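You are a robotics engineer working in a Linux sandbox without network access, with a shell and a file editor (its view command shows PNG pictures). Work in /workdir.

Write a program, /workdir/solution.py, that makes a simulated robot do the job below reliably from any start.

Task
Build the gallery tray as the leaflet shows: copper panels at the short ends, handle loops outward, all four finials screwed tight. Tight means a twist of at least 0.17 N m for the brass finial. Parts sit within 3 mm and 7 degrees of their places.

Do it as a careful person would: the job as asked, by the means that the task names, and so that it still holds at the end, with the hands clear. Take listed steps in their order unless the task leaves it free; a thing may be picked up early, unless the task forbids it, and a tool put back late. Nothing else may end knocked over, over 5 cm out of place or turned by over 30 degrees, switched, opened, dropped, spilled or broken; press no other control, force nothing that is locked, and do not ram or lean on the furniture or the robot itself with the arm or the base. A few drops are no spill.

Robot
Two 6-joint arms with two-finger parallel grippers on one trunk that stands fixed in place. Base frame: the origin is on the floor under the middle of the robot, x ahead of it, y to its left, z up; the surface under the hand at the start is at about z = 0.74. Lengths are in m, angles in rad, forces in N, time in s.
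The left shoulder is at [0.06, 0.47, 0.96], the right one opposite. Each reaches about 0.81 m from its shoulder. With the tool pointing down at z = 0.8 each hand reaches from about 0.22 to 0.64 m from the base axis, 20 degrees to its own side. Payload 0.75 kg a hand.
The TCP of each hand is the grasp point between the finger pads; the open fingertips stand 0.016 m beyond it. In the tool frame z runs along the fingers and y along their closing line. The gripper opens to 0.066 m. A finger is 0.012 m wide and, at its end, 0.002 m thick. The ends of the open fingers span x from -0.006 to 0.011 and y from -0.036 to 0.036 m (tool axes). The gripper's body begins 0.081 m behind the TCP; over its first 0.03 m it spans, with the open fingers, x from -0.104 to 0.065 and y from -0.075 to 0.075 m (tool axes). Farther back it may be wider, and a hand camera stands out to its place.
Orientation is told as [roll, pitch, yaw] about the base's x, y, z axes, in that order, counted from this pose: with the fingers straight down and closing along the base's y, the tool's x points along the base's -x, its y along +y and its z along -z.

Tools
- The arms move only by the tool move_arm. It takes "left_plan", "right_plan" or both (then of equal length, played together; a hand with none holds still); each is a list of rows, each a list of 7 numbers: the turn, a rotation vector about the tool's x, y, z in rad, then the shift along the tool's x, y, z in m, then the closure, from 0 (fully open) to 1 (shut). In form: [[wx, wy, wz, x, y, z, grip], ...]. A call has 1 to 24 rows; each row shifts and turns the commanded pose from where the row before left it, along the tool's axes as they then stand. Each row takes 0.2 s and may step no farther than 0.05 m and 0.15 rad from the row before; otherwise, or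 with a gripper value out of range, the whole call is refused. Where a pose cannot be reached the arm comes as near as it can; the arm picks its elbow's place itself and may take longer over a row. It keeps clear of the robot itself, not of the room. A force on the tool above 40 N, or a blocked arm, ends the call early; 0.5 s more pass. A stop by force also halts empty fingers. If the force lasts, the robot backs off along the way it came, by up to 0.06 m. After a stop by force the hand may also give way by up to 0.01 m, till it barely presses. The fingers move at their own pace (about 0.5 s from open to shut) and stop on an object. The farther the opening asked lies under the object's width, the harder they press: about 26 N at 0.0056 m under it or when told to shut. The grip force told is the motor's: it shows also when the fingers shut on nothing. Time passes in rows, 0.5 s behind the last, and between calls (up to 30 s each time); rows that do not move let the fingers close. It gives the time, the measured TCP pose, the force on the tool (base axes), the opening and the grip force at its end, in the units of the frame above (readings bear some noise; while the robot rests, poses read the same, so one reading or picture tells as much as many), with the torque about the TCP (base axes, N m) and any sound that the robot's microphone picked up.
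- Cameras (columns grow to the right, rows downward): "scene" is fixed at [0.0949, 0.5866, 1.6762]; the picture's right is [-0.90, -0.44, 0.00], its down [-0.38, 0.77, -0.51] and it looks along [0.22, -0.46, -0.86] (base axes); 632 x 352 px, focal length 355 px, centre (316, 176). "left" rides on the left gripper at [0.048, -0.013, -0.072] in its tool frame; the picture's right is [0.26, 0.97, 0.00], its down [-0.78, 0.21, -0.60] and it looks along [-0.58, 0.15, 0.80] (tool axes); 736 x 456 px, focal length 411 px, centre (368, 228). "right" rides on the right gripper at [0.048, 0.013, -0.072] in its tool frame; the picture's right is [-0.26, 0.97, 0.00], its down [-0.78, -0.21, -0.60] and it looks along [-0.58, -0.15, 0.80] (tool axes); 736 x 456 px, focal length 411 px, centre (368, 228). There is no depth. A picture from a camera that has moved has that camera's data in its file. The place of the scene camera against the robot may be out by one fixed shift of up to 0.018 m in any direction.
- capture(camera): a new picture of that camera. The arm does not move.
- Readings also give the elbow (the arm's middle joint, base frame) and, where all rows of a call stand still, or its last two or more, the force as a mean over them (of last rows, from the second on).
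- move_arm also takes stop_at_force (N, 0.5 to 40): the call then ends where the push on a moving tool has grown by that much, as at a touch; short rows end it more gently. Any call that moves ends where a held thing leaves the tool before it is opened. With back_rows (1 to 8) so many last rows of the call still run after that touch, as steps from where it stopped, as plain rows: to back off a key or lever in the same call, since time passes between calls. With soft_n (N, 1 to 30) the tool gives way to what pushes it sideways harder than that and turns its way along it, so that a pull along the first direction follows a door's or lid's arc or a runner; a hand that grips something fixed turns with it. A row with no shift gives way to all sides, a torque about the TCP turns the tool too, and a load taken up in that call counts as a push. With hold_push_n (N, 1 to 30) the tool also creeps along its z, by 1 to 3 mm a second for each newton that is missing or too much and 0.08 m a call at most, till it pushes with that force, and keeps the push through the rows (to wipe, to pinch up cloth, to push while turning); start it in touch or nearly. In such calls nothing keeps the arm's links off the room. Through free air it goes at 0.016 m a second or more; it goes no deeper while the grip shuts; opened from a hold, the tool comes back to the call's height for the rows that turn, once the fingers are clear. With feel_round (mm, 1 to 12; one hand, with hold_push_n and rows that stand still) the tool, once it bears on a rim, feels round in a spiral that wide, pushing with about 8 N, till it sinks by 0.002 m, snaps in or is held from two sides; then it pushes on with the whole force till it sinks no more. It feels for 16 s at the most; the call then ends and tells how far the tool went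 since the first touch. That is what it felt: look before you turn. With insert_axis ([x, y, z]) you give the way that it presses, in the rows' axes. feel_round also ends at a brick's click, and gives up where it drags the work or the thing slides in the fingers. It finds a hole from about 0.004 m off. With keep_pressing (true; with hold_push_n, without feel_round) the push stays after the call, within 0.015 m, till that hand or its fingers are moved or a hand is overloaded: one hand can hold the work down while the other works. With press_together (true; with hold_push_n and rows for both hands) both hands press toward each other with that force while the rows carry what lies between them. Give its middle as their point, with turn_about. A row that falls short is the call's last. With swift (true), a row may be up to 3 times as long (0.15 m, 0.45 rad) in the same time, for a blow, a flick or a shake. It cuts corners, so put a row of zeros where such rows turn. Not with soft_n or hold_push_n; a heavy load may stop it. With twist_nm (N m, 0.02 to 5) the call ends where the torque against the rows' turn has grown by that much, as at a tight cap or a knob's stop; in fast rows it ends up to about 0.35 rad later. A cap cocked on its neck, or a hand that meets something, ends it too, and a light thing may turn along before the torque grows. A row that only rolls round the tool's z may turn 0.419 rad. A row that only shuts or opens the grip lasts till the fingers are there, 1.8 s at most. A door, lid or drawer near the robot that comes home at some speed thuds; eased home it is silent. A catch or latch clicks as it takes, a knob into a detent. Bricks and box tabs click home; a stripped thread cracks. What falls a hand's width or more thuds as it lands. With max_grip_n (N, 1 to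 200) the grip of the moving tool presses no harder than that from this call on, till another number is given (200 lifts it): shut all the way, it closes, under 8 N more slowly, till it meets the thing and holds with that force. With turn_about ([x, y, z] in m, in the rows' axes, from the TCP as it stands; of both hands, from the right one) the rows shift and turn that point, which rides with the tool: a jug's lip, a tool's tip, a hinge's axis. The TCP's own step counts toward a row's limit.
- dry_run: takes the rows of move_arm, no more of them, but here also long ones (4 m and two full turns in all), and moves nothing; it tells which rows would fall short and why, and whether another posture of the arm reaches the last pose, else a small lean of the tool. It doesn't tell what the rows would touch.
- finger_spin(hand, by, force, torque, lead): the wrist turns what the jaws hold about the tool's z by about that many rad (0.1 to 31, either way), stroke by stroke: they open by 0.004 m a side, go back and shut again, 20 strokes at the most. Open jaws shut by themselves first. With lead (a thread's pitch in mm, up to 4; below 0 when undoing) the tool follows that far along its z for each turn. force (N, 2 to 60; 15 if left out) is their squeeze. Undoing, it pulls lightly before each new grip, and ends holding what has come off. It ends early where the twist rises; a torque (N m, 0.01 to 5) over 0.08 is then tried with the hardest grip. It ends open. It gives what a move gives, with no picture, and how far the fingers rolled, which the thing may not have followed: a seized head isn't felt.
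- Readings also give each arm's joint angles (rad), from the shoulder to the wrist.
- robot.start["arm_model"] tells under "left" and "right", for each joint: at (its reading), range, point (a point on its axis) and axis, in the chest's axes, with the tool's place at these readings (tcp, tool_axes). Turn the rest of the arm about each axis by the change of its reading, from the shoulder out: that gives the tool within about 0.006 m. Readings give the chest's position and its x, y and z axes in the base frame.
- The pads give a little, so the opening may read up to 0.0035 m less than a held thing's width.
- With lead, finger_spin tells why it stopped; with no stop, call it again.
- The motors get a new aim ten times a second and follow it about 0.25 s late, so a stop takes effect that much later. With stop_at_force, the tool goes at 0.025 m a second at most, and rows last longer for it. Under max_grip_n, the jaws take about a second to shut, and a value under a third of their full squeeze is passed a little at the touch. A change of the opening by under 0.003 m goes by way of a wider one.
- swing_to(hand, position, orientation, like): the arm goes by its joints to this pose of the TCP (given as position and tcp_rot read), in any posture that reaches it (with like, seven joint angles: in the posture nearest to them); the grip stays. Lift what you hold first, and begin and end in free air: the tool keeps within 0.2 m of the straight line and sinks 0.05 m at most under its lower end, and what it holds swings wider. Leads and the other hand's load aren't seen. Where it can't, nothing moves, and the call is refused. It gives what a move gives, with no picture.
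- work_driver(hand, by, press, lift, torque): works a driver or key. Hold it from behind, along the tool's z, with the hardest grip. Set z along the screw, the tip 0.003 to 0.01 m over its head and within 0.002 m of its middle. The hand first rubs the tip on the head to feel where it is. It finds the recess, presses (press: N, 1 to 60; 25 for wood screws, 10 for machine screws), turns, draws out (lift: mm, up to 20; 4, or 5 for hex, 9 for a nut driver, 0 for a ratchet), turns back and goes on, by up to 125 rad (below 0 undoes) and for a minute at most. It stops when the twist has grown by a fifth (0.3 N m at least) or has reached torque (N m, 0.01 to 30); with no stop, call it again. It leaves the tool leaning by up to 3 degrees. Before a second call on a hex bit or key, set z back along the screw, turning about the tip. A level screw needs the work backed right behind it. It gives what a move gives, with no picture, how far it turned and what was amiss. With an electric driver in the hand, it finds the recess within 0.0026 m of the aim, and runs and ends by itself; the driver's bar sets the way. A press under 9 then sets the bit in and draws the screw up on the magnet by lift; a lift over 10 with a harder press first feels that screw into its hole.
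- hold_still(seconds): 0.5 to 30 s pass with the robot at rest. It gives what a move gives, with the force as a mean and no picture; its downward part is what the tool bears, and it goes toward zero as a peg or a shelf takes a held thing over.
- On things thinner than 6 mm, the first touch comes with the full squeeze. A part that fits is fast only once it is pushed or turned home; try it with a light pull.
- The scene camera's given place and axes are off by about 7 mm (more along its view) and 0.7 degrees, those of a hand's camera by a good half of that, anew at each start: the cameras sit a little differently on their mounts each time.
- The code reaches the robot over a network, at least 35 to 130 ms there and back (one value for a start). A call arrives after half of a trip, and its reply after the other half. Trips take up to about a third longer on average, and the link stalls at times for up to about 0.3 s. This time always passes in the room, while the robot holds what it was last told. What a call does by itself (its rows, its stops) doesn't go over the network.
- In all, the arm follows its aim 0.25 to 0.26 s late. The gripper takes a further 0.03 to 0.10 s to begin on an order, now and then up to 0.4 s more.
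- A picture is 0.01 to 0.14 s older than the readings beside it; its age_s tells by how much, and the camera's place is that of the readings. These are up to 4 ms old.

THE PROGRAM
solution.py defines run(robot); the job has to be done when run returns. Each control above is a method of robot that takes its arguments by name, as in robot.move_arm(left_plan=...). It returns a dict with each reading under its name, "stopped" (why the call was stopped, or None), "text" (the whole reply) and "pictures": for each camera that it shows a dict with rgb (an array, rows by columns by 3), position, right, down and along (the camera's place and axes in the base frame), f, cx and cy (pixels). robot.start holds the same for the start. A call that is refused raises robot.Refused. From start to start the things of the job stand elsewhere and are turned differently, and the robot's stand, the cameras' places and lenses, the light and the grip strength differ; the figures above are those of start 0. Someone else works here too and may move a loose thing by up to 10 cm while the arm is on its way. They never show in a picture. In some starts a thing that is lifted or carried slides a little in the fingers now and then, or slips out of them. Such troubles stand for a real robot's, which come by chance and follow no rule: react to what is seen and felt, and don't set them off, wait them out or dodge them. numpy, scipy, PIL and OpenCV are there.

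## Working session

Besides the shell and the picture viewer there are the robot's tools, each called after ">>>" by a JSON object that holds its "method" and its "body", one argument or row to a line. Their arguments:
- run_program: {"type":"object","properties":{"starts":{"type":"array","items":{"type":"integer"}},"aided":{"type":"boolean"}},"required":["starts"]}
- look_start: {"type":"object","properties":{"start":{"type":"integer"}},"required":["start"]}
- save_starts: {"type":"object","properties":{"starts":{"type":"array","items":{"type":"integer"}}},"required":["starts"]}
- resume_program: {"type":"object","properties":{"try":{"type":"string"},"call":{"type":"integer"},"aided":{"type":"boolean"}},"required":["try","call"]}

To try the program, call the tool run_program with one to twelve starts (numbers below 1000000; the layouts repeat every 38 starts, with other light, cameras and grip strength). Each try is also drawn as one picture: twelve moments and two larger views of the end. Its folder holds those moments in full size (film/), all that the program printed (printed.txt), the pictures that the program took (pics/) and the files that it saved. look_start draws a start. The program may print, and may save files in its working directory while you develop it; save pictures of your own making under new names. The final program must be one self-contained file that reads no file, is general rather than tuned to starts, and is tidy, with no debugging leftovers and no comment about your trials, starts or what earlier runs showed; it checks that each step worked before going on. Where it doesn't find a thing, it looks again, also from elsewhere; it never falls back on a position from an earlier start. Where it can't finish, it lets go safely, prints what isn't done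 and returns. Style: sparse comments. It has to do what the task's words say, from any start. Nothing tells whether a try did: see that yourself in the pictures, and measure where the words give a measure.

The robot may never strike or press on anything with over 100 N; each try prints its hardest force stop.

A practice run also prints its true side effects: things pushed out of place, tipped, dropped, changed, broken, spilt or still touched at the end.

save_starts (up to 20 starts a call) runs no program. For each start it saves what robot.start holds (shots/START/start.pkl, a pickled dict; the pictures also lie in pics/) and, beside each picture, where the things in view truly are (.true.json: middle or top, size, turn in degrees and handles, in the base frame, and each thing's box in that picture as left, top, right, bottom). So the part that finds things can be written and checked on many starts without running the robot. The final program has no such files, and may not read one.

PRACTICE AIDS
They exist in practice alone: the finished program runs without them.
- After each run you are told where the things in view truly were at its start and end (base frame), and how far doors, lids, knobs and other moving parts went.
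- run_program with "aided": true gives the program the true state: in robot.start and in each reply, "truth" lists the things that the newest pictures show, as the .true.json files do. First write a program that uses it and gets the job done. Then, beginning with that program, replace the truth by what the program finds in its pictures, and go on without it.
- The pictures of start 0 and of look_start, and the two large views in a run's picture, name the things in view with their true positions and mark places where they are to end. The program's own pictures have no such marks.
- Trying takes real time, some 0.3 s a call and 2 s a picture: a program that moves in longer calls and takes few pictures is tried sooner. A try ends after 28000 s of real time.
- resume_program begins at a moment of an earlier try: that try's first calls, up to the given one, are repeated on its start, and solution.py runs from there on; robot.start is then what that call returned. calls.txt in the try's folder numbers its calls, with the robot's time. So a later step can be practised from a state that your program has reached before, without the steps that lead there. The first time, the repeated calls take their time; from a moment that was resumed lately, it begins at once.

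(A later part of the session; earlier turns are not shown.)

```bash
cd /workdir; ls; ls src dev runs tmp | head -150; wc -l src/*.py dev/*.py
```

```text
dev
pics
runs
shots
solution.py
src
start0
tmp
dev:
cal1.py
cal2.py
cal3.py
cal4.py
dump.py
e3.py
e4.py
e4a.py
e5.py
e6.py
e7.py
e8.py
e9.py
grid.py
hooks.py
lag.py
lay.py
lib0.py
mont.py
off.py
reach.py
rect.py
stats.py
vis0.py

runs:
002_start1
004_start0
005_start0
006_start24
006_start3
006_start6
006_start9
007_start24
007_start3
007_start6
007_start9
008_start0
008_start3
008_start6
009_start3
009_start6
010_start6
011_start39
011_start40
011_start46
011_start63
011_start64
011_start75
012_start6

src:
10_geom.py
20_arm.py
25_shapes.py
30_vision.py
40_calib.py

tmp:
006_start24.cal
006_start3.cal
006_start6.cal
006_start9.cal
008_start0.cal
008_start3.cal
009_start3.cal
009_start6.cal
a.png
b.png
det39.pkl
det75.pkl
m0.png
m1.py
m12.png
m2.py
m24.png
m3.py
m36.png
m4.py
m5.py
m6.py
m7.py
m8.py
m9.py
o1
o2
s
s8
  138 src/10_geom.py
  142 src/20_arm.py
  164 src/25_shapes.py
  264 src/30_vision.py
  122 src/40_calib.py
   21 dev/cal1.py
   19 dev/cal2.py
   24 dev/cal3.py
   51 dev/cal4.py
    3 dev/dump.py
   28 dev/e3.py
   28 dev/e4.py
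   12 dev/e4a.py
   44 dev/e5.py
   29 dev/e6.py
   11 dev/e7.py
   16 dev/e8.py
   11 dev/e9.py
    7 dev/grid.py
   39 dev/hooks.py
   11 dev/lag.py
    8 dev/lay.py
   68 dev/lib0.py
   13 dev/mont.py
   40 dev/off.py
   18 dev/reach.py
   13 dev/rect.py
   16 dev/stats.py
   63 dev/vis0.py
 1423 total
```

```bash
cd /workdir; cat src/10_geom.py src/20_arm.py
```

```text
"""Builds the gallery tray with two arms, guided by the hand cameras.

Poses are 4x4 matrices in the base frame. A part's frame has its origin in the middle of its underside,
x along its length and z up. The tray's frame lies in the middle of its upper face.
"""
import itertools
import time
from functools import cached_property

import cv2
import numpy as np
from scipy.spatial.transform import Rotation

cv2.setNumThreads(1)
PI = np.pi
DEG = PI / 180
inv = np.linalg.inv
norm = np.linalg.norm


class Failed(Exception):
    """A step did not work."""


# ---------------------------------------------------------------- geometry

def rot_x(a):
    c, s = np.cos(a), np.sin(a)
    return np.array([[1, 0, 0], [0, c, -s], [0, s, c]])


def rot_y(a):
    c, s = np.cos(a), np.sin(a)
    return np.array([[c, 0, s], [0, 1, 0], [-s, 0, c]])


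def rot_z(a):
    c, s = np.cos(a), np.sin(a)
    return np.array([[c, -s, 0], [s, c, 0], [0, 0, 1]])


def rot(vector):
    return cv2.Rodrigues(np.array(vector, float))[0]


def rotvec(T):
    return Rotation.from_matrix(T[:3, :3]).as_rotvec()


def angle(A, B):
    return np.arccos(np.clip(((A[:3, :3] * B[:3, :3]).sum() - 1) / 2, -1, 1))


def pose(R=np.eye(3), p=(0, 0, 0)):
    T = np.eye(4)
    T[:3, :3], T[:3, 3] = R, p
    return T


def shift(x=0, y=0, z=0):
    return pose(p=(x, y, z))


def flat(x, y, z, yaw):
    return pose(rot_z(yaw), (x, y, z))


def twist(v):
    return pose(rot(v[:3]), v[3:])


def untwist(T):
    return np.r_[rotvec(T), T[:3, 3]]


def apply(T, points):
    return np.asarray(points, float) @ T[:3, :3].T + T[:3, 3]


def yaw_of(T):
    return np.arctan2(T[1, 0], T[0, 0])


def wrap(a, period=2 * PI):
    return (a + period / 2) % period - period / 2


def blend(A, B, u):
    return pose(A[:3, :3] @ rot(u * rotvec(inv(A) @ B)), A[:3, 3] + u * (B - A)[:3, 3])


def apart(A, B):
    return norm((A - B)[:3, 3])


# ---------------------------------------------------------------- kinematics

DOWN = np.diag([-1.0, 1.0, -1.0])
UPPER_ARM = np.array([0.06, 0, 0.3])
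FOREARM, HAND = 0.3, 0.1997
REACH = 0.594
Q_MIN = np.array([-2.0, -1.5, 0.3, -2.0, 0.3, -2.95])
Q_MAX = np.array([2.0, 1.2, 2.95, 2.0, 2.12, 2.95])


def tool(p, yaw=0, tilt=0, roll=0):
    """Fingers down at p, leaning by tilt towards the direction yaw, which the camera faces."""
    return pose(rot_z(yaw) @ rot_y(-tilt) @ rot_x(roll) @ DOWN, p)


def forward(shoulder, q):
    upper = rot_z(q[0]) @ rot_y(q[1])
    fore = upper @ rot_y(q[2])
    R = fore @ rot_z(q[3]) @ rot_y(q[4]) @ rot_z(q[5])
    return pose(R, shoulder + upper @ UPPER_ARM + fore[:, 2] * FOREARM + R[:, 2] * HAND)


def inverse(shoulder, T):
    w = T[:3, 3] - HAND * T[:3, 2] - shoulder
    a, b = norm(UPPER_ARM), FOREARM
    d = np.clip(norm(w), 0.05, a + b - 1e-6)
    waist, slope = np.arctan2(w[1], w[0]), np.arctan2(norm(w[:2]), w[2])
    upper = slope - np.arccos((a * a + d * d - b * b) / (2 * a * d)) - np.arctan2(UPPER_ARM[0], UPPER_ARM[2])
    fore = slope + np.arccos((b * b + d * d - a * a) / (2 * b * d))
    M = (rot_z(waist) @ rot_y(fore)).T @ T[:3, :3]
    return np.array([waist, upper, fore - upper, np.arctan2(M[1, 2], M[0, 2]),
                     np.arccos(np.clip(M[2, 2], -1, 1)), np.arctan2(M[2, 1], -M[2, 0])])


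def gravity(q):
    """Rough torque of the arm's own weight on each joint."""
    fore = rot_y(q[1] + q[2])
    rolled = fore @ rot_z(q[3])
    elbow = (rot_y(q[1]) @ UPPER_ARM)[0]
    hand = rolled @ rot_y(q[4]) @ rot_z(q[5]) @ [-0.01, 0, 0.09]
    wrist = 7.35 * np.array([-hand[1], hand[0], 0])
    at_elbow = wrist[1] + 3.53 * fore[0, 2]
    return np.array([0, at_elbow + 19.8 * elbow, at_elbow, wrist @ fore[:, 2], wrist @ rolled[:, 1], 0])


# ---------------------------------------------------------------- arms

SAG = np.array([0, -0.0025, -0.0025, -0.010, -0.006, 0])
FRICTION = np.array([0.0016, 0.0135, 0.009, 0.003, 0.004, 0.003])
OPEN = 0.066


class Arm:
    """One arm. Its methods take true poses and allow for calibration, sag and friction."""

    def __init__(self, robot, name):
        self.robot, self.name = robot, name
        self.side = 1 if name == "left" else -1
        start = robot.start
        self.shoulder = np.round(np.add(start["arm_model"][name]["point"][1], start["chest position"]), 3)
        self.read(start)
        self.mount = inv(self.reading) @ camera_pose(start["pictures"][name])
        self.calibrate(np.zeros(18))
        self.aim = self.reading
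        self.goal = self.q
        self.trend = np.zeros(6)
        self.trim = np.zeros(6)
        self.grip = 0.0
        self.cast = np.zeros(2)
        self.in_step = False

    def calibrate(self, errors):
        """Takes six joint offsets, the twist of the arm's foot and the twist of its camera."""
        self.offsets = errors[:6]
        self.foot = shift(*self.shoulder) @ twist(errors[6:12]) @ shift(*-self.shoulder)
        self.to_foot = inv(self.foot)
        self.eye = self.mount @ twist(errors[12:])

    def read(self, reply):
        n = self.name
        R = Rotation.from_euler("xyz", reply[n + "_tcp_rot"]).as_matrix() @ DOWN
        self.reading = pose(R, reply[n + "_position"])
        self.q = inverse(self.shoulder, self.reading)
        self.gap = reply[n + "_finger_gap"]
        self.force = np.array(reply[n + "_ft_force"])
        self.reply = reply

    def true_pose(self, q):
        return self.foot @ forward(self.shoulder, q + self.offsets)

    @property
    def tcp(self):
        return self.true_pose(self.q)

    def motors(self, T):
        return inverse(self.shoulder, self.to_foot @ T) - self.offsets

    def stretch(self, T):
        return norm((self.to_foot @ T)[:3] @ [0, 0, -HAND, 1] - self.shoulder)

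    def reaches(self, T, spare=0.0):
        if not 0.13 < self.stretch(T) < REACH - spare:
            return False
        q = self.motors(T)
        return bool((q > Q_MIN).all() and (q < Q_MAX).all())

    def command(self, q):
        self.trend = np.clip(self.trend + (q - self.goal) / 0.0012, -1, 1)
        self.goal = q
        ask = q + SAG * gravity(q) + FRICTION * self.trend + self.trim
        return forward(self.shoulder, np.clip(ask, Q_MIN - 0.07, Q_MAX + [0, 0.02, 0.07, 0.07, 0.07, 0.07]))

    def send(self, aims, **options):
        """Plays commanded poses; gives the reason if the motion was stopped."""
        rows = []
        for T in aims:
            n = int(max(apart(self.aim, T) / 0.0495, angle(self.aim, T) / 0.149)) + 1
            for step in [blend(self.aim, T, (i + 1) / n) for i in range(n)]:
                rows.append([*untwist(inv(self.aim) @ step).tolist(), float(self.grip)])
                self.aim = step
        for i in range(0, len(rows), 24):
            self.read(self.robot.move_arm(**{self.name + "_plan": rows[i:i + 24]}, **options))
            if self.reply["stopped"]:
                self.lose_step()
                return self.reply["stopped"]
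        return None

    def lose_step(self):
        self.aim, self.goal, self.in_step = self.reading, self.q, False
        self.trend, self.trim = np.zeros(6), -SAG * gravity(self.q)

    def get_in_step(self, T=None):
        """An absolute move in free air, after which the commanded pose is known again."""
        self.trim = np.zeros(6)
        aim = self.command(self.goal if T is None else self.motors(T))
        turn = Rotation.from_matrix(aim[:3, :3] @ DOWN).as_euler("xyz")
        self.read(self.robot.swing_to(hand=self.name, position=aim[:3, 3].tolist(), orientation=turn.tolist(),
                                      like=self.reply[self.name + "_joint angles"]))
        self.aim, self.in_step = aim, True

    def follow(self, poses, **options):
        return self.send([self.command(self.motors(T)) for T in poses], **options)

    def line(self, T, step=0.02, start=None):
        A = self.true_pose(self.goal) if start is None else start
        n = int(max(apart(A, T) / step, angle(A, T) / 0.12)) + 1
        return [blend(A, T, (i + 1) / n) for i in range(n)]

    def move(self, T, step=0.02, **options):
        return self.follow(self.line(T, step), **options)

    def arc(self, A, B):
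        """Poses from A to B by way of the joints, never lower than the straight line."""
        a, b = self.motors(A), self.motors(B)
        path, last = [], A
        for u in np.linspace(0, 1, 241)[1:-1]:
            T = self.true_pose(a + u * (b - a))
            T[2, 3] = max(T[2, 3], A[2, 3] + u * (B[2, 3] - A[2, 3]))
            if apart(last, T) > 0.035 or angle(last, T) > 0.115:
                path.append(T)
                last = T
        return path + [B]

    def settle(self, T, tolerance=0.0004, tries=6):
        for _ in range(tries):
            miss = (T - self.tcp)[:3, 3]
            if norm(miss * [1, 1, 0.5]) < tolerance:
                return True
            q = self.motors(T)
            before = self.trend
            self.goal = self.q
            self.trim = self.trim + 0.8 * (q - self.q)
            self.send([self.command(q)])
        return False

    def fingers(self, gap, **options):
        self.grip = float(np.clip(1 - gap / OPEN, 0, 1))
        return self.send([self.aim], **options)

    def look(self):
        time.sleep(0.35)  # lets the arm come to rest
        data = self.robot.capture(camera=self.name)["pictures"][self.name]
        self.reading = camera_pose(data) @ inv(self.mount)
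        self.q = inverse(self.shoulder, self.reading)
        return Picture(data, self)
```

```bash
cd /workdir; cat src/25_shapes.py src/30_vision.py
```

```text
# ---------------------------------------------------------------- shapes
# They are drawn in mm. An edge sample is a row of: point, direction, the normals of the two faces that meet
# there, a radius if it is the outline of a round rod, and 1 if it is a painted line.

MM = 0.001
TABLE = 0.74
FLOOR = 0.010
X, Y, Z = np.eye(3)


def samples(points, along, faces, radius=0, line=0):
    out = np.zeros((len(points), 14))
    out[:, :3], out[:, 3:6], out[:, 6:9], out[:, 9:12], out[:, 12:] = points * MM, along, *faces, (radius * MM, line)
    return out


def segment(a, b, faces=(Z, Z), step=2.5, **kind):
    a, b = np.array(a, float), np.array(b, float)
    n = max(1, round(norm(b - a) / step))
    return samples(a + np.outer((np.arange(n) + 0.5) / n, b - a), (b - a) / norm(b - a), faces, **kind)


def ring(centre, r, faces=(0, 0), start=0, sweep=2 * PI, step=2.5, **kind):
    """A level circle; its faces are given by their normals' angles from the vertical."""
    n = max(4, round(sweep * r / step))
    a = start + sweep * (np.arange(n) + 0.5) / n
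    out = np.c_[np.cos(a), np.sin(a), 0 * a]
    normals = [out * np.sin(f * DEG) + Z * np.cos(f * DEG) for f in faces]
    return samples(np.add(centre, r * out), np.cross(Z, out), normals, **kind)


def rod(a, b, radius):
    return np.vstack([segment(a, b, (Z, -Z), radius=s * radius) for s in (1, -1)])


def moved(T, edges):
    turned = (edges[:, 3:12].reshape(-1, 3) @ T[:3, :3].T).reshape(-1, 9)
    return np.c_[apply(T, edges[:, :3]), turned, edges[:, 12:]]


def around(count, *edges):
    return np.vstack([moved(flat(0, 0, 0, 2 * PI * k / count), np.vstack(edges)) for k in range(count)])


def upside_down(height):
    return pose(rot_x(PI), (0, 0, height * MM))


def both_ways_up(height, *edges):
    return np.vstack([*edges, moved(upside_down(height), np.vstack(edges))])


def slab(a, b, low, high, step=2.5):
    top = around(2, segment((1 - a, b, high), (a - 1, b, high), (Z, Y), step),
                 segment((a, 1 - b, high), (a, b - 1, high), (Z, X), step / 2))
    upright = [segment((a, s * b, low + 1), (a, s * b, high - 1), (X, s * Y), step) for s in (1, -1)]
    return np.vstack([both_ways_up(low + high, top), around(2, *upright)])


def box(a, b, low, high, x=0, y=0):
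    """A box is a pose and its half sizes."""
    return shift(x * MM, y * MM, (low + high) / 2 * MM), np.array([a, b, (high - low) / 2]) * MM


def grid(xs, ys, zs):
    return np.array(list(itertools.product(xs, ys, zs))) * MM


class Shape:
    """Edges to fit, points that show its colour, boxes that it fills, and the poses in which it looks the same."""

    def __init__(self, name, colour, edges, marks, boxes, turns=2, height=None):
        self.name, self.colour, self.edges, self.marks, self.boxes = name, colour, edges, marks, boxes
        self.alike = [flat(0, 0, 0, 2 * PI * k / turns) for k in range(turns)]
        if height:
            self.alike += [S @ upside_down(height) for S in self.alike]
        corners = grid(*[(-1000, 1000)] * 3)
        self.corners = np.vstack([apply(T, corners * half) for T, half in boxes])
        self.middle = (self.corners.max(0) + self.corners.min(0)) / 2
        self.half = self.corners.max(0) - self.middle

    def solid(self, T):
        return [(T @ B, half) for B, half in self.boxes]


def post_shape():
    end = [segment((4.4, -3.5, 40), (4.4, 3.5, 40), step=1.5), segment((5.4, -2, 40), (5.4, 2, 40), step=2)]
    sides = [segment((10, 10, 2), (10, 10, 38), (X, Y), 4)]
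    for s in (1, -1):
        end += [segment((9.4, s * 3, 40), (9.4, s * 9, 40), (Z, X), 1.5),
                segment((6, s * 2.7, 40), (9, s * 2.7, 40), step=1.5)]
        sides.append(segment((10, s * 2.1, 2), (10, s * 2.1, 38), (X, X), 5))
    edges = around(4, both_ways_up(40, *end), *sides)
    return Shape("post", "steel", edges, grid((-7, -4.8, 4.8, 7), (-6.5, 6.5), [40]), [box(10, 10, 0, 40)], 4, 40)


def panel_shape(metal):
    a = np.arange(8) * PI / 4
    along = np.c_[-3.9 * np.sin(a), 2.1 * np.cos(a), 0 * a]
    petal = samples(np.c_[7.9 + 3.9 * np.cos(a), 2.1 * np.sin(a), 0 * a], along / norm(along, axis=1)[:, None], (Z, Z))
    flower = around(8, moved(flat(0, 0, 0, PI / 8), petal))
    face = [moved(pose(rot_x(PI / 2), np.array([x, -1.5, 19.5]) * MM), flower) for x in (-37.5, -12.5, 12.5, 37.5)]
    marks = np.vstack([grid(range(-52, 53, 13), [0], [36]), grid((-52, 52), [0], (4, 14, 25))])
    shape = Shape(metal + " panel", metal, slab(56, 1.5, 0, 39), marks, [box(56, 1.5, 0, 39)], 2, 39)
    shape.flowers = around(2, *face)
    return shape


def rail_shape():
    holes = [ring((x, 0, z), r, step=2) for x in (-125, 0, 125) for r, z in ((4.5, 9), (3.5, 8))]
    return Shape("rail", "wood", np.vstack([slab(137, 11, 0, 8.4, 6), both_ways_up(9, *holes)]),
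                 grid(np.linspace(-133, 133, 12), (-7, 7), [9]), [box(137, 11, 0, 9)], 2, 9)


def handle_shape():
    loop = [rod((s * 35, 15, 12), (s * 35, 34, 17), 2.5) for s in (1, -1)] + [rod((-20, 48, 20.5), (20, 48, 20.5), 2.5)]
    holes = [ring((x, 0, 12), 3.7, step=1.5) for x in (-62.5, 62.5)]
    marks = np.vstack([grid(np.linspace(-70, 70, 7), (-8, 8), [12]), grid((-35, 35), (20, 26, 32), [15]),
                       grid((-15, 0, 15), [48], [20.5])])
    boxes = [box(74.5, 12, 9, 12), box(50, 10, 0, 9), box(33, 2.5, 18, 23, y=48)]
    boxes += [box(2.5, 16, 11, 21, x, 28) for x in (-35, 35)]
    return Shape("handle", "brass", np.vstack([slab(74.5, 12, 9, 12, 4), *loop, *holes]), marks, boxes, 1)


def finial_shape():
    edges = np.vstack([ring((0, 0, 0.4), 11.8, (90, 180), step=1.5), ring((0, 0, 11.6), 11.7, (0, 90), step=1.5),
                       ring((0, 0, 16), 5.5, (0, 0), radius=3.7), ring((0, 0, 28), 1.2, step=1),
                       rod((0, 0, 1), (0, 0, 11), 11.9)])
    marks = np.vstack([ring((0, 0, z), 9.5, step=8)[:, :3] for z in (2, 11)] + [[0, 0, 24 * MM]])
    return Shape("finial", "brass", edges, marks, [box(11, 11, 0, 12), box(7, 7, 12, 20), box(2, 2, 20, 28)], 24)


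def tray_shape():
    line = {"line": 1, "step": 3}
    frame = around(2, segment((-108, 47, 0), (108, 47, 0), **line), segment((108, -47, 0), (108, 47, 0), **line))
    scales = [ring((53 + 8 * k, (j - (5 - k) / 2) * 13, 0), 6.4, start=-1.15, sweep=2.3, line=1, step=4)
              for k in range(6) for j in range(6 - k)]
    rim = around(2, segment((-127, 82.5, 0), (127, 82.5, 0)), segment((145, -64, 0), (145, 64, 0)),
                 ring((127, 64.5, 0), 18, sweep=PI / 2), ring((-127, 64.5, 0), 18, start=PI / 2, sweep=PI / 2))
    studs, boxes = [], [box(147, 84.5, -10, 0)]
    for x, y in STUDS:
        top = 65 if x else 47.5
        stud = np.vstack([around(4, segment((3, 3, 1), (3, 3, 37), (X, Y))), rod((0, 0, 40), (0, 0, top - 2), 2.5)])
        studs.append(moved(shift(x * MM, y * MM), stud))
        boxes.append(box(2.8, 2.8, 0, top, x, y))
    inlay = np.vstack([frame, around(2, *scales)] + [ring((0, 0, 0), r, **line) for r in (47, 20, 16.9)])
    shape = Shape("tray", None, np.vstack([inlay, rim, *studs]), None, boxes)
    shape.inlay, shape.border = inlay, np.vstack([frame, rim[::2]])
    return shape


STUDS = [(x, y) for x in (-125, 0, 125) for y in (-62.5, 62.5)]
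TRAY, POST, RAIL, HANDLE, FINIAL = tray_shape(), post_shape(), rail_shape(), handle_shape(), finial_shape()
BRASS, COPPER = panel_shape("brass"), panel_shape("copper")

# Two convex pieces of a finger; y counts outward from its pad.
FINGER = [np.array(piece) * MM for piece in (
    [(8.5, 0, 16.5), (8.5, 2, 16.5), (-2, 0, 16.5), (-2, 2, 16.5), (15, 3, -27), (15, 20, -27), (-32, 5, -42),
     (-32, 24, -42), (5, 4, -55), (5, 26, -55), (-25, 4, -58)],
    [(x, y, z) for x, z, inner, outer in ((15, -27, 3, 20), (20.5, -35, 4.5, 24), (23.5, -43, 5, 27), (23, -51, 5.5, 27),
                                          (19, -57, 5.5, 27), (8, -75, 6, 27), (-10, -75, 6, 27))
     for y in (inner, outer)])]


# ---------------------------------------------------------------- pictures

RANDOM = np.random.default_rng(0)


def camera_pose(data):
    U, _, V = np.linalg.svd(np.c_[data["right"], data["down"], data["along"]])
    return pose(U @ V, data["position"])


def in_boxes(points, boxes):
    """The points in the frame of each box, and the boxes' half sizes."""
    poses, halves = (np.array(column) for column in zip(*boxes))
    return (points - poses[:, None, :3, 3]) @ poses[:, :3, :3], halves[:, None]


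class Picture:
    def __init__(self, data, arm):
        self.arm, self.q, self.gap, self.tcp = arm, arm.q, arm.gap, arm.tcp
        self.camera = self.tcp @ arm.eye
        self.to_camera = inv(self.camera)
        self.rgb = np.asarray(data["rgb"])
        self.soft = cv2.GaussianBlur(self.rgb.astype(np.float32), (0, 0), 0.7)
        self.f = data["f"]
        self.centre = np.array([data["cx"], data["cy"]]) - 0.5
        self.size = np.array(self.rgb.shape[1::-1])
        self.fields = {}

    def project(self, P):
        return P[..., :2] / np.maximum(P[..., 2:], 0.005) * self.f + self.centre

    def pixels(self, points):
        return self.project(apply(self.to_camera, points))

    def at(self, image, uv):
        u, v = (np.clip(uv[..., i] + 0.5, 0, self.size[i] - 1).astype(int) for i in (0, 1))
        return image[v, u]

    def rays(self, uv):
        return np.c_[(uv - self.centre) / self.f, np.ones(len(uv))] @ self.camera[:3, :3].T

    @cached_property
    def clear(self):
        """Where the fingers leave the view free."""
        mask = np.pad(np.ones(self.size[::-1] - 2, np.uint8), 1)
        for side, piece in itertools.product((1, -1), FINGER):
            uv = self.pixels(apply(self.tcp, (piece + Y * self.gap / 2) * [1, side, 1]))
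            cv2.fillConvexPoly(mask, cv2.convexHull(uv.astype(np.int32)), 0)
        return cv2.erode(mask, np.ones((7, 7), np.uint8)) > 0

    @cached_property
    def chroma(self):
        light = np.log(self.soft + 6)
        return light[..., ::2] - light[..., 1:2]

    @cached_property
    def colours(self):
        red, blue = (self.chroma[..., i] - self.arm.cast[i] for i in (0, 1))
        glare = self.soft[..., :2].min(2) > 235
        copper = (blue < -0.25) & (red + 0.3 * blue > 0.15)
        return {"steel": (np.abs(red) < 0.13) & (np.abs(blue) < 0.17) & (self.soft[..., 1] > 45),
                "wood": (red > 0.06) & (red + 1.2 * blue > 0.03) & (blue > -0.3),
                "brass": (blue < -0.4) & (red > -0.2) & ~copper | glare,
                "copper": copper}

    @cached_property
    def thin_edges(self):
        """Strength and doubled direction of each colour step, as a complex number."""
        gx, gy = (cv2.Sobel(self.soft, -1, i, 1 - i) for i in (1, 0))
        doubled = ((gx + 1j * gy) ** 2).sum(2)
        thin = cv2.Canny(gx.astype(np.int16), gy.astype(np.int16), 14, 24, L2gradient=True) > 0
        return (doubled / (np.abs(doubled) + 50 ** 2) * (thin & self.clear)).astype(np.complex64)

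    def field(self, blur):
        if blur not in self.fields:
            both = np.dstack([self.thin_edges.real, self.thin_edges.imag])
            both = cv2.GaussianBlur(both, (0, 0), blur) * blur * 2.5
            self.fields[blur] = both / np.maximum(1, np.hypot(both[..., :1], both[..., 1:])) ** 0.7
        return self.fields[blur]

    def hidden(self, points, boxes):
        if not boxes:
            return np.zeros(len(points), bool)
        local, half = in_boxes(np.vstack([points, self.camera[:3, 3]]), boxes)
        ray = local[:, -1:] - local[:, :-1] + 1e-9
        ray /= norm(ray, axis=2, keepdims=True)
        middle, span = -local[:, :-1] / ray, (half - 0.0003) / np.abs(ray)
        enter, leave = (middle - span).max(2), (middle + span).min(2)
        return ((enter > 0) & (enter < leave)).any(0)

    def from_above(self, image, frame, half, cell):
        """The image laid on the frame's xy plane; rows run along y and columns along x."""
        K = np.array([[self.f, 0, self.centre[0]], [0, self.f, self.centre[1]], [0, 0, 1]])
        cells = np.array([[cell, 0, -half[0]], [0, cell, -half[1]], [0, 0, 1]])
        H = K @ (self.to_camera @ frame)[:3, [0, 1, 3]] @ cells
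        w, h = (int(round(2 * v / cell)) + 1 for v in half)
        out = cv2.warpPerspective(image, H, (w, h), flags=cv2.INTER_LINEAR | cv2.WARP_INVERSE_MAP)
        out[H[2, 0] * np.arange(w) + H[2, 1] * np.arange(h)[:, None] + H[2, 2] < 0.02] = 0
        return out


# ---------------------------------------------------------------- fitting shapes to pictures

def facing(pic, T, edges, boxes=()):
    """The edge samples that the camera could see on a shape at T, with rods moved out to their outlines."""
    view = apply(inv(T), pic.camera[:3, 3]) - edges[:, :3]
    aside = np.cross(edges[:, 3:6], view)
    edges = np.c_[edges[:, :3] + aside / norm(aside, axis=1)[:, None] * edges[:, 12:13], edges[:, 3:]]
    edges = edges[((edges[:, 6:9] * view).sum(1) > 0) | ((edges[:, 9:12] * view).sum(1) > 0)]
    return edges[~pic.hidden(apply(T, edges[:, :3]), boxes)]


def nearest_edge(pic, uv, normal, radius, lines):
    """Signed pixels from each sample to the nearest bright line or colour step across it."""
    offsets = np.arange(-radius - 3, radius + 4)
    across = uv[:, None] + normal[:, None] * offsets[:, None]
    along = (normal[:, ::-1] * [1, -1])[:, None]
    P = sum(cv2.remap(pic.soft, (across + k * along).astype(np.float32), None, cv2.INTER_LINEAR,
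                      borderMode=cv2.BORDER_REPLICATE) for k in (-1, 0, 1)) / 3
    grey, lines = P.min(2), lines[:, None] > 0
    s = np.where(lines, grey[:, 2:-2] - (grey[:, :-4] + grey[:, 4:]) / 2, norm(P[:, 3:-1] - P[:, 1:-3], axis=2))
    strong = np.where(lines, grey[:, 3:-3] - np.maximum(grey[:, :-6], grey[:, 6:]) > 12,
                      s[:, 1:-1] > np.maximum(9, 0.25 * s.max(1, keepdims=True)))
    peak = strong & (s[:, 1:-1] >= s[:, :-2]) & (s[:, 1:-1] > s[:, 2:])
    d = offsets[3:-3] + (s[:, 2:] - s[:, :-2]) / 2 / np.maximum(2 * s[:, 1:-1] - s[:, 2:] - s[:, :-2], 1e-6)
    d = np.where(peak, d, 1e3)
    return d[np.arange(len(d)), np.abs(d).argmin(1)]


def edge_misses(pic, T, edges, radius, frame):
    """Pixel misses of the samples in view, and their rates under a twist of the shape about the frame."""
    C, F = pic.to_camera @ T, pic.to_camera @ frame
    edges = edges[pic.at(pic.clear, pic.project(apply(C, edges[:, :3])))]
    if not len(edges):
        return np.zeros(0), np.zeros((0, 6))
    P = apply(C, edges[:, :3])
    uv = pic.project(P)
    along = pic.project(P + 1e-4 * edges[:, 3:6] @ C[:3, :3].T) - uv
    normal = along[:, ::-1] * [1, -1] / (norm(along, axis=1)[:, None] + 1e-12)
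    rate = np.c_[normal, -(normal * P[:, :2]).sum(1) / P[:, 2]] * pic.f / P[:, 2:] @ F[:3, :3]
    d = nearest_edge(pic, uv, normal, int(np.ceil(radius)), edges[:, 13])
    return d, np.c_[np.cross(apply(inv(F), P), rate), rate]


class Fit:
    """Least squares fit of edges from the pose T on; the spread bounds the twist about the frame."""

    def __init__(self, pic, T, edges, frame, spread, radii=(3, 2, 1.5, 1.5), x=np.zeros(6)):
        rest = inv(frame) @ T
        for radius in radii:
            now = frame @ twist(x)
            d, J = edge_misses(pic, now @ rest, edges, radius, now)
            w = np.clip(1 - (d / radius) ** 2, 0, 1) ** 2
            self.information = J.T @ (J * w[:, None]) + np.diag(1 / spread ** 2)
            x = untwist(twist(x) @ twist(np.linalg.solve(self.information, J.T @ (w * d) - x / spread ** 2)))
        self.x, self.pose = x, frame @ twist(x) @ rest
        self.doubt = np.sqrt(np.diag(inv(self.information)))
        self.count = int((np.abs(d) < 0.8).sum())
        self.match = self.count / (len(d) + 3)
        self.seen = len(d) / max(1, len(edges))


def edge_scores(pic, poses, edges, blur):
    """How well the picture's edges bear out each of many poses."""
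    C = (pic.to_camera @ poses).astype(np.float32)
    edges = edges.astype(np.float32)
    turn = C[:, :3, :3].transpose(0, 2, 1)
    P, along = edges[:, :3] @ turn + C[:, None, :3, 3], edges[:, 3:6] @ turn
    eye = -(C[:, None, :3, 3] @ C[:, :3, :3])[:, 0]
    front = np.any([eye @ n.T > (n * edges[:, :3]).sum(1) for n in (edges[:, 6:9], edges[:, 9:12])], axis=0)
    du, dv = (along[..., i] * P[..., 2] - P[..., i] * along[..., 2] for i in (0, 1))
    uv = pic.project(P)
    found = pic.at(pic.field(blur), uv)
    agree = (found[..., 0] * (dv * dv - du * du) - 2 * found[..., 1] * du * dv) / (du * du + dv * dv + 1e-12)
    return (np.where(pic.at(pic.clear, uv), agree, 0.25) * front).sum(1) / (front.sum(1) + 1)


def colour_scores(pic, poses, shape, marks=None):
    """The share of the marks in view that show the shape's colour, for each of many poses."""
    C = pic.to_camera @ poses
    uv = pic.project((shape.marks if marks is None else marks) @ C[:, :3, :3].transpose(0, 2, 1) + C[:, None, :3, 3])
    clear = pic.at(pic.clear, uv)
    return (pic.at(pic.colours[shape.colour], uv) & clear).sum(1) / (clear.sum(1) + 0.7)


def search(pic, T, edges, frame, spread, blurs=(3, 3, 1.5, 1.5), count=300):
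    """The twist about the frame that lays the edges best, by a narrowing random search."""
    edges, best = edges[RANDOM.permutation(len(edges))[:160]], np.zeros((1, 6))
    for i, blur in enumerate(blurs):
        x = np.vstack([best, best[np.arange(count) % len(best)] + RANDOM.normal(size=(count, 6)) * spread * 0.42 ** i])
        twists = np.tile(np.eye(4), (len(x), 1, 1))
        twists[:, :3, :3], twists[:, :3, 3] = Rotation.from_rotvec(x[:, :3]).as_matrix(), x[:, 3:]
        scores = edge_scores(pic, frame @ twists @ (inv(frame) @ T), edges, blur) - 0.004 * ((x / spread) ** 2).sum(1)
        best = x[np.argsort(-scores)[:5]]
    return best[0]


def level_frame(shape, T):
    """An upright frame in the middle of a part, with x along its length."""
    axis = T[:3, np.argmax(shape.half * norm(T[:2, :3], axis=0))]
    return flat(*apply(T, shape.middle), np.arctan2(axis[1], axis[0]))


def locate(pic, shape, T, boxes, play=0.004, lengthwise=1):
    """Fits a resting part near T; None where the picture does not show it there."""
    frame, boxes = level_frame(shape, T), list(boxes)
    turn = 1e-5 if shape is FINIAL and T[2, 2] > 0.9 else min(0.4, play / shape.half.max())
    spread = np.array([1e-5, 1e-5, turn, play * lengthwise, play, 1e-6])
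    edges = facing(pic, T, shape.edges, boxes + shape.solid(T))
    if len(edges) < 15:
        return None
    T = frame @ twist(search(pic, T, edges, frame, spread)) @ inv(frame) @ T
    spread[5] = 0.0005
    fit = Fit(pic, T, facing(pic, T, shape.edges, boxes + shape.solid(T)), level_frame(shape, T), spread)
    marks = shape.marks[~pic.hidden(apply(fit.pose, shape.marks), boxes)]
    fit.colour = colour_scores(pic, fit.pose[None], shape, marks)[0]
    return fit if fit.match > 0.5 and fit.colour > 0.6 and fit.count > 20 else None


def colour_guesses(pic, shape, rest, count=12000):
    """Random poses of a resting part that put one of its marks on a pixel of its colour."""
    mask = cv2.morphologyEx((pic.colours[shape.colour] & pic.clear).astype(np.uint8), cv2.MORPH_OPEN, np.ones((2, 2)))
    _, labels, stats, _ = cv2.connectedComponentsWithStats(mask)
    v, u = np.nonzero(mask)
    area, rays = stats[labels[v, u], 4], pic.rays(np.c_[u, v])
    depth = (rest[2, 3] - pic.camera[2, 3]) / np.minimum(rays[:, 2], -1e-3)
    weight = (area > 12) * (area * (depth / pic.f) ** 2 < 8 * shape.half.max() ** 2) * (depth < 0.5) / np.sqrt(area)
    if not weight.any():
        return np.zeros((0, 4, 4))
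    rays = rays[RANDOM.choice(len(rays), count, p=weight / weight.sum())]
    poses = np.tile(np.eye(4), (count, 1, 1))
    poses[:, :3, :3] = Rotation.from_rotvec(RANDOM.uniform(0, 2 * PI, (count, 1)) * Z).as_matrix()
    poses = poses @ rest
    marks = (poses[:, :3, :3] @ RANDOM.choice(shape.marks, count)[..., None])[..., 0] + poses[:, :3, 3]
    poses[:, :3, 3] += pic.camera[:3, 3] + rays * (marks[:, 2:] - pic.camera[2, 3]) / rays[:, 2:] - marks
    return poses


def detect(pic, shape, rest, boxes, allowed):
    """All parts of a shape that rest, as in the pose rest, where allowed(middles) lets them."""
    poses = colour_guesses(pic, shape, rest, 4000 if shape.half.max() < 0.03 else 30000)
    poses = poses[allowed(poses[:, :3] @ np.r_[shape.middle, 1])]
    scores = colour_scores(pic, poses, shape)
    order = np.argsort(-scores)[:min(1500, (scores > 0.6).sum())]
    sharp = shape.edges[shape.edges[:, 12] == 0]
    scores = scores[order] + edge_scores(pic, poses[order], sharp[RANDOM.permutation(len(sharp))[:120]], 3)
    poses, found = poses[order][np.argsort(-scores)][:(scores > 0.9).sum()], []
    for _ in range(12):
        if not len(poses):
            break
        fit = locate(pic, shape, poses[0], boxes, 0.003, 1 + shape.half.max() / 0.04)
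        middles = poses[:, :3] @ np.r_[shape.middle, 1]
        keep = norm(middles - middles[0], axis=1) > 0.008
        if fit and not any(overlap(shape, fit.pose, other.pose) for other in found):
            found.append(fit)
            keep &= (np.abs(apply(inv(fit.pose), middles) - shape.middle) > 1.5 * shape.half + 0.008).any(1)
        poses = poses[keep]
    return found


def overlap(shape, A, B):
    return (np.abs(apply(inv(A) @ B, shape.middle) - shape.middle) < 1.2 * shape.half + 0.008).all()
```

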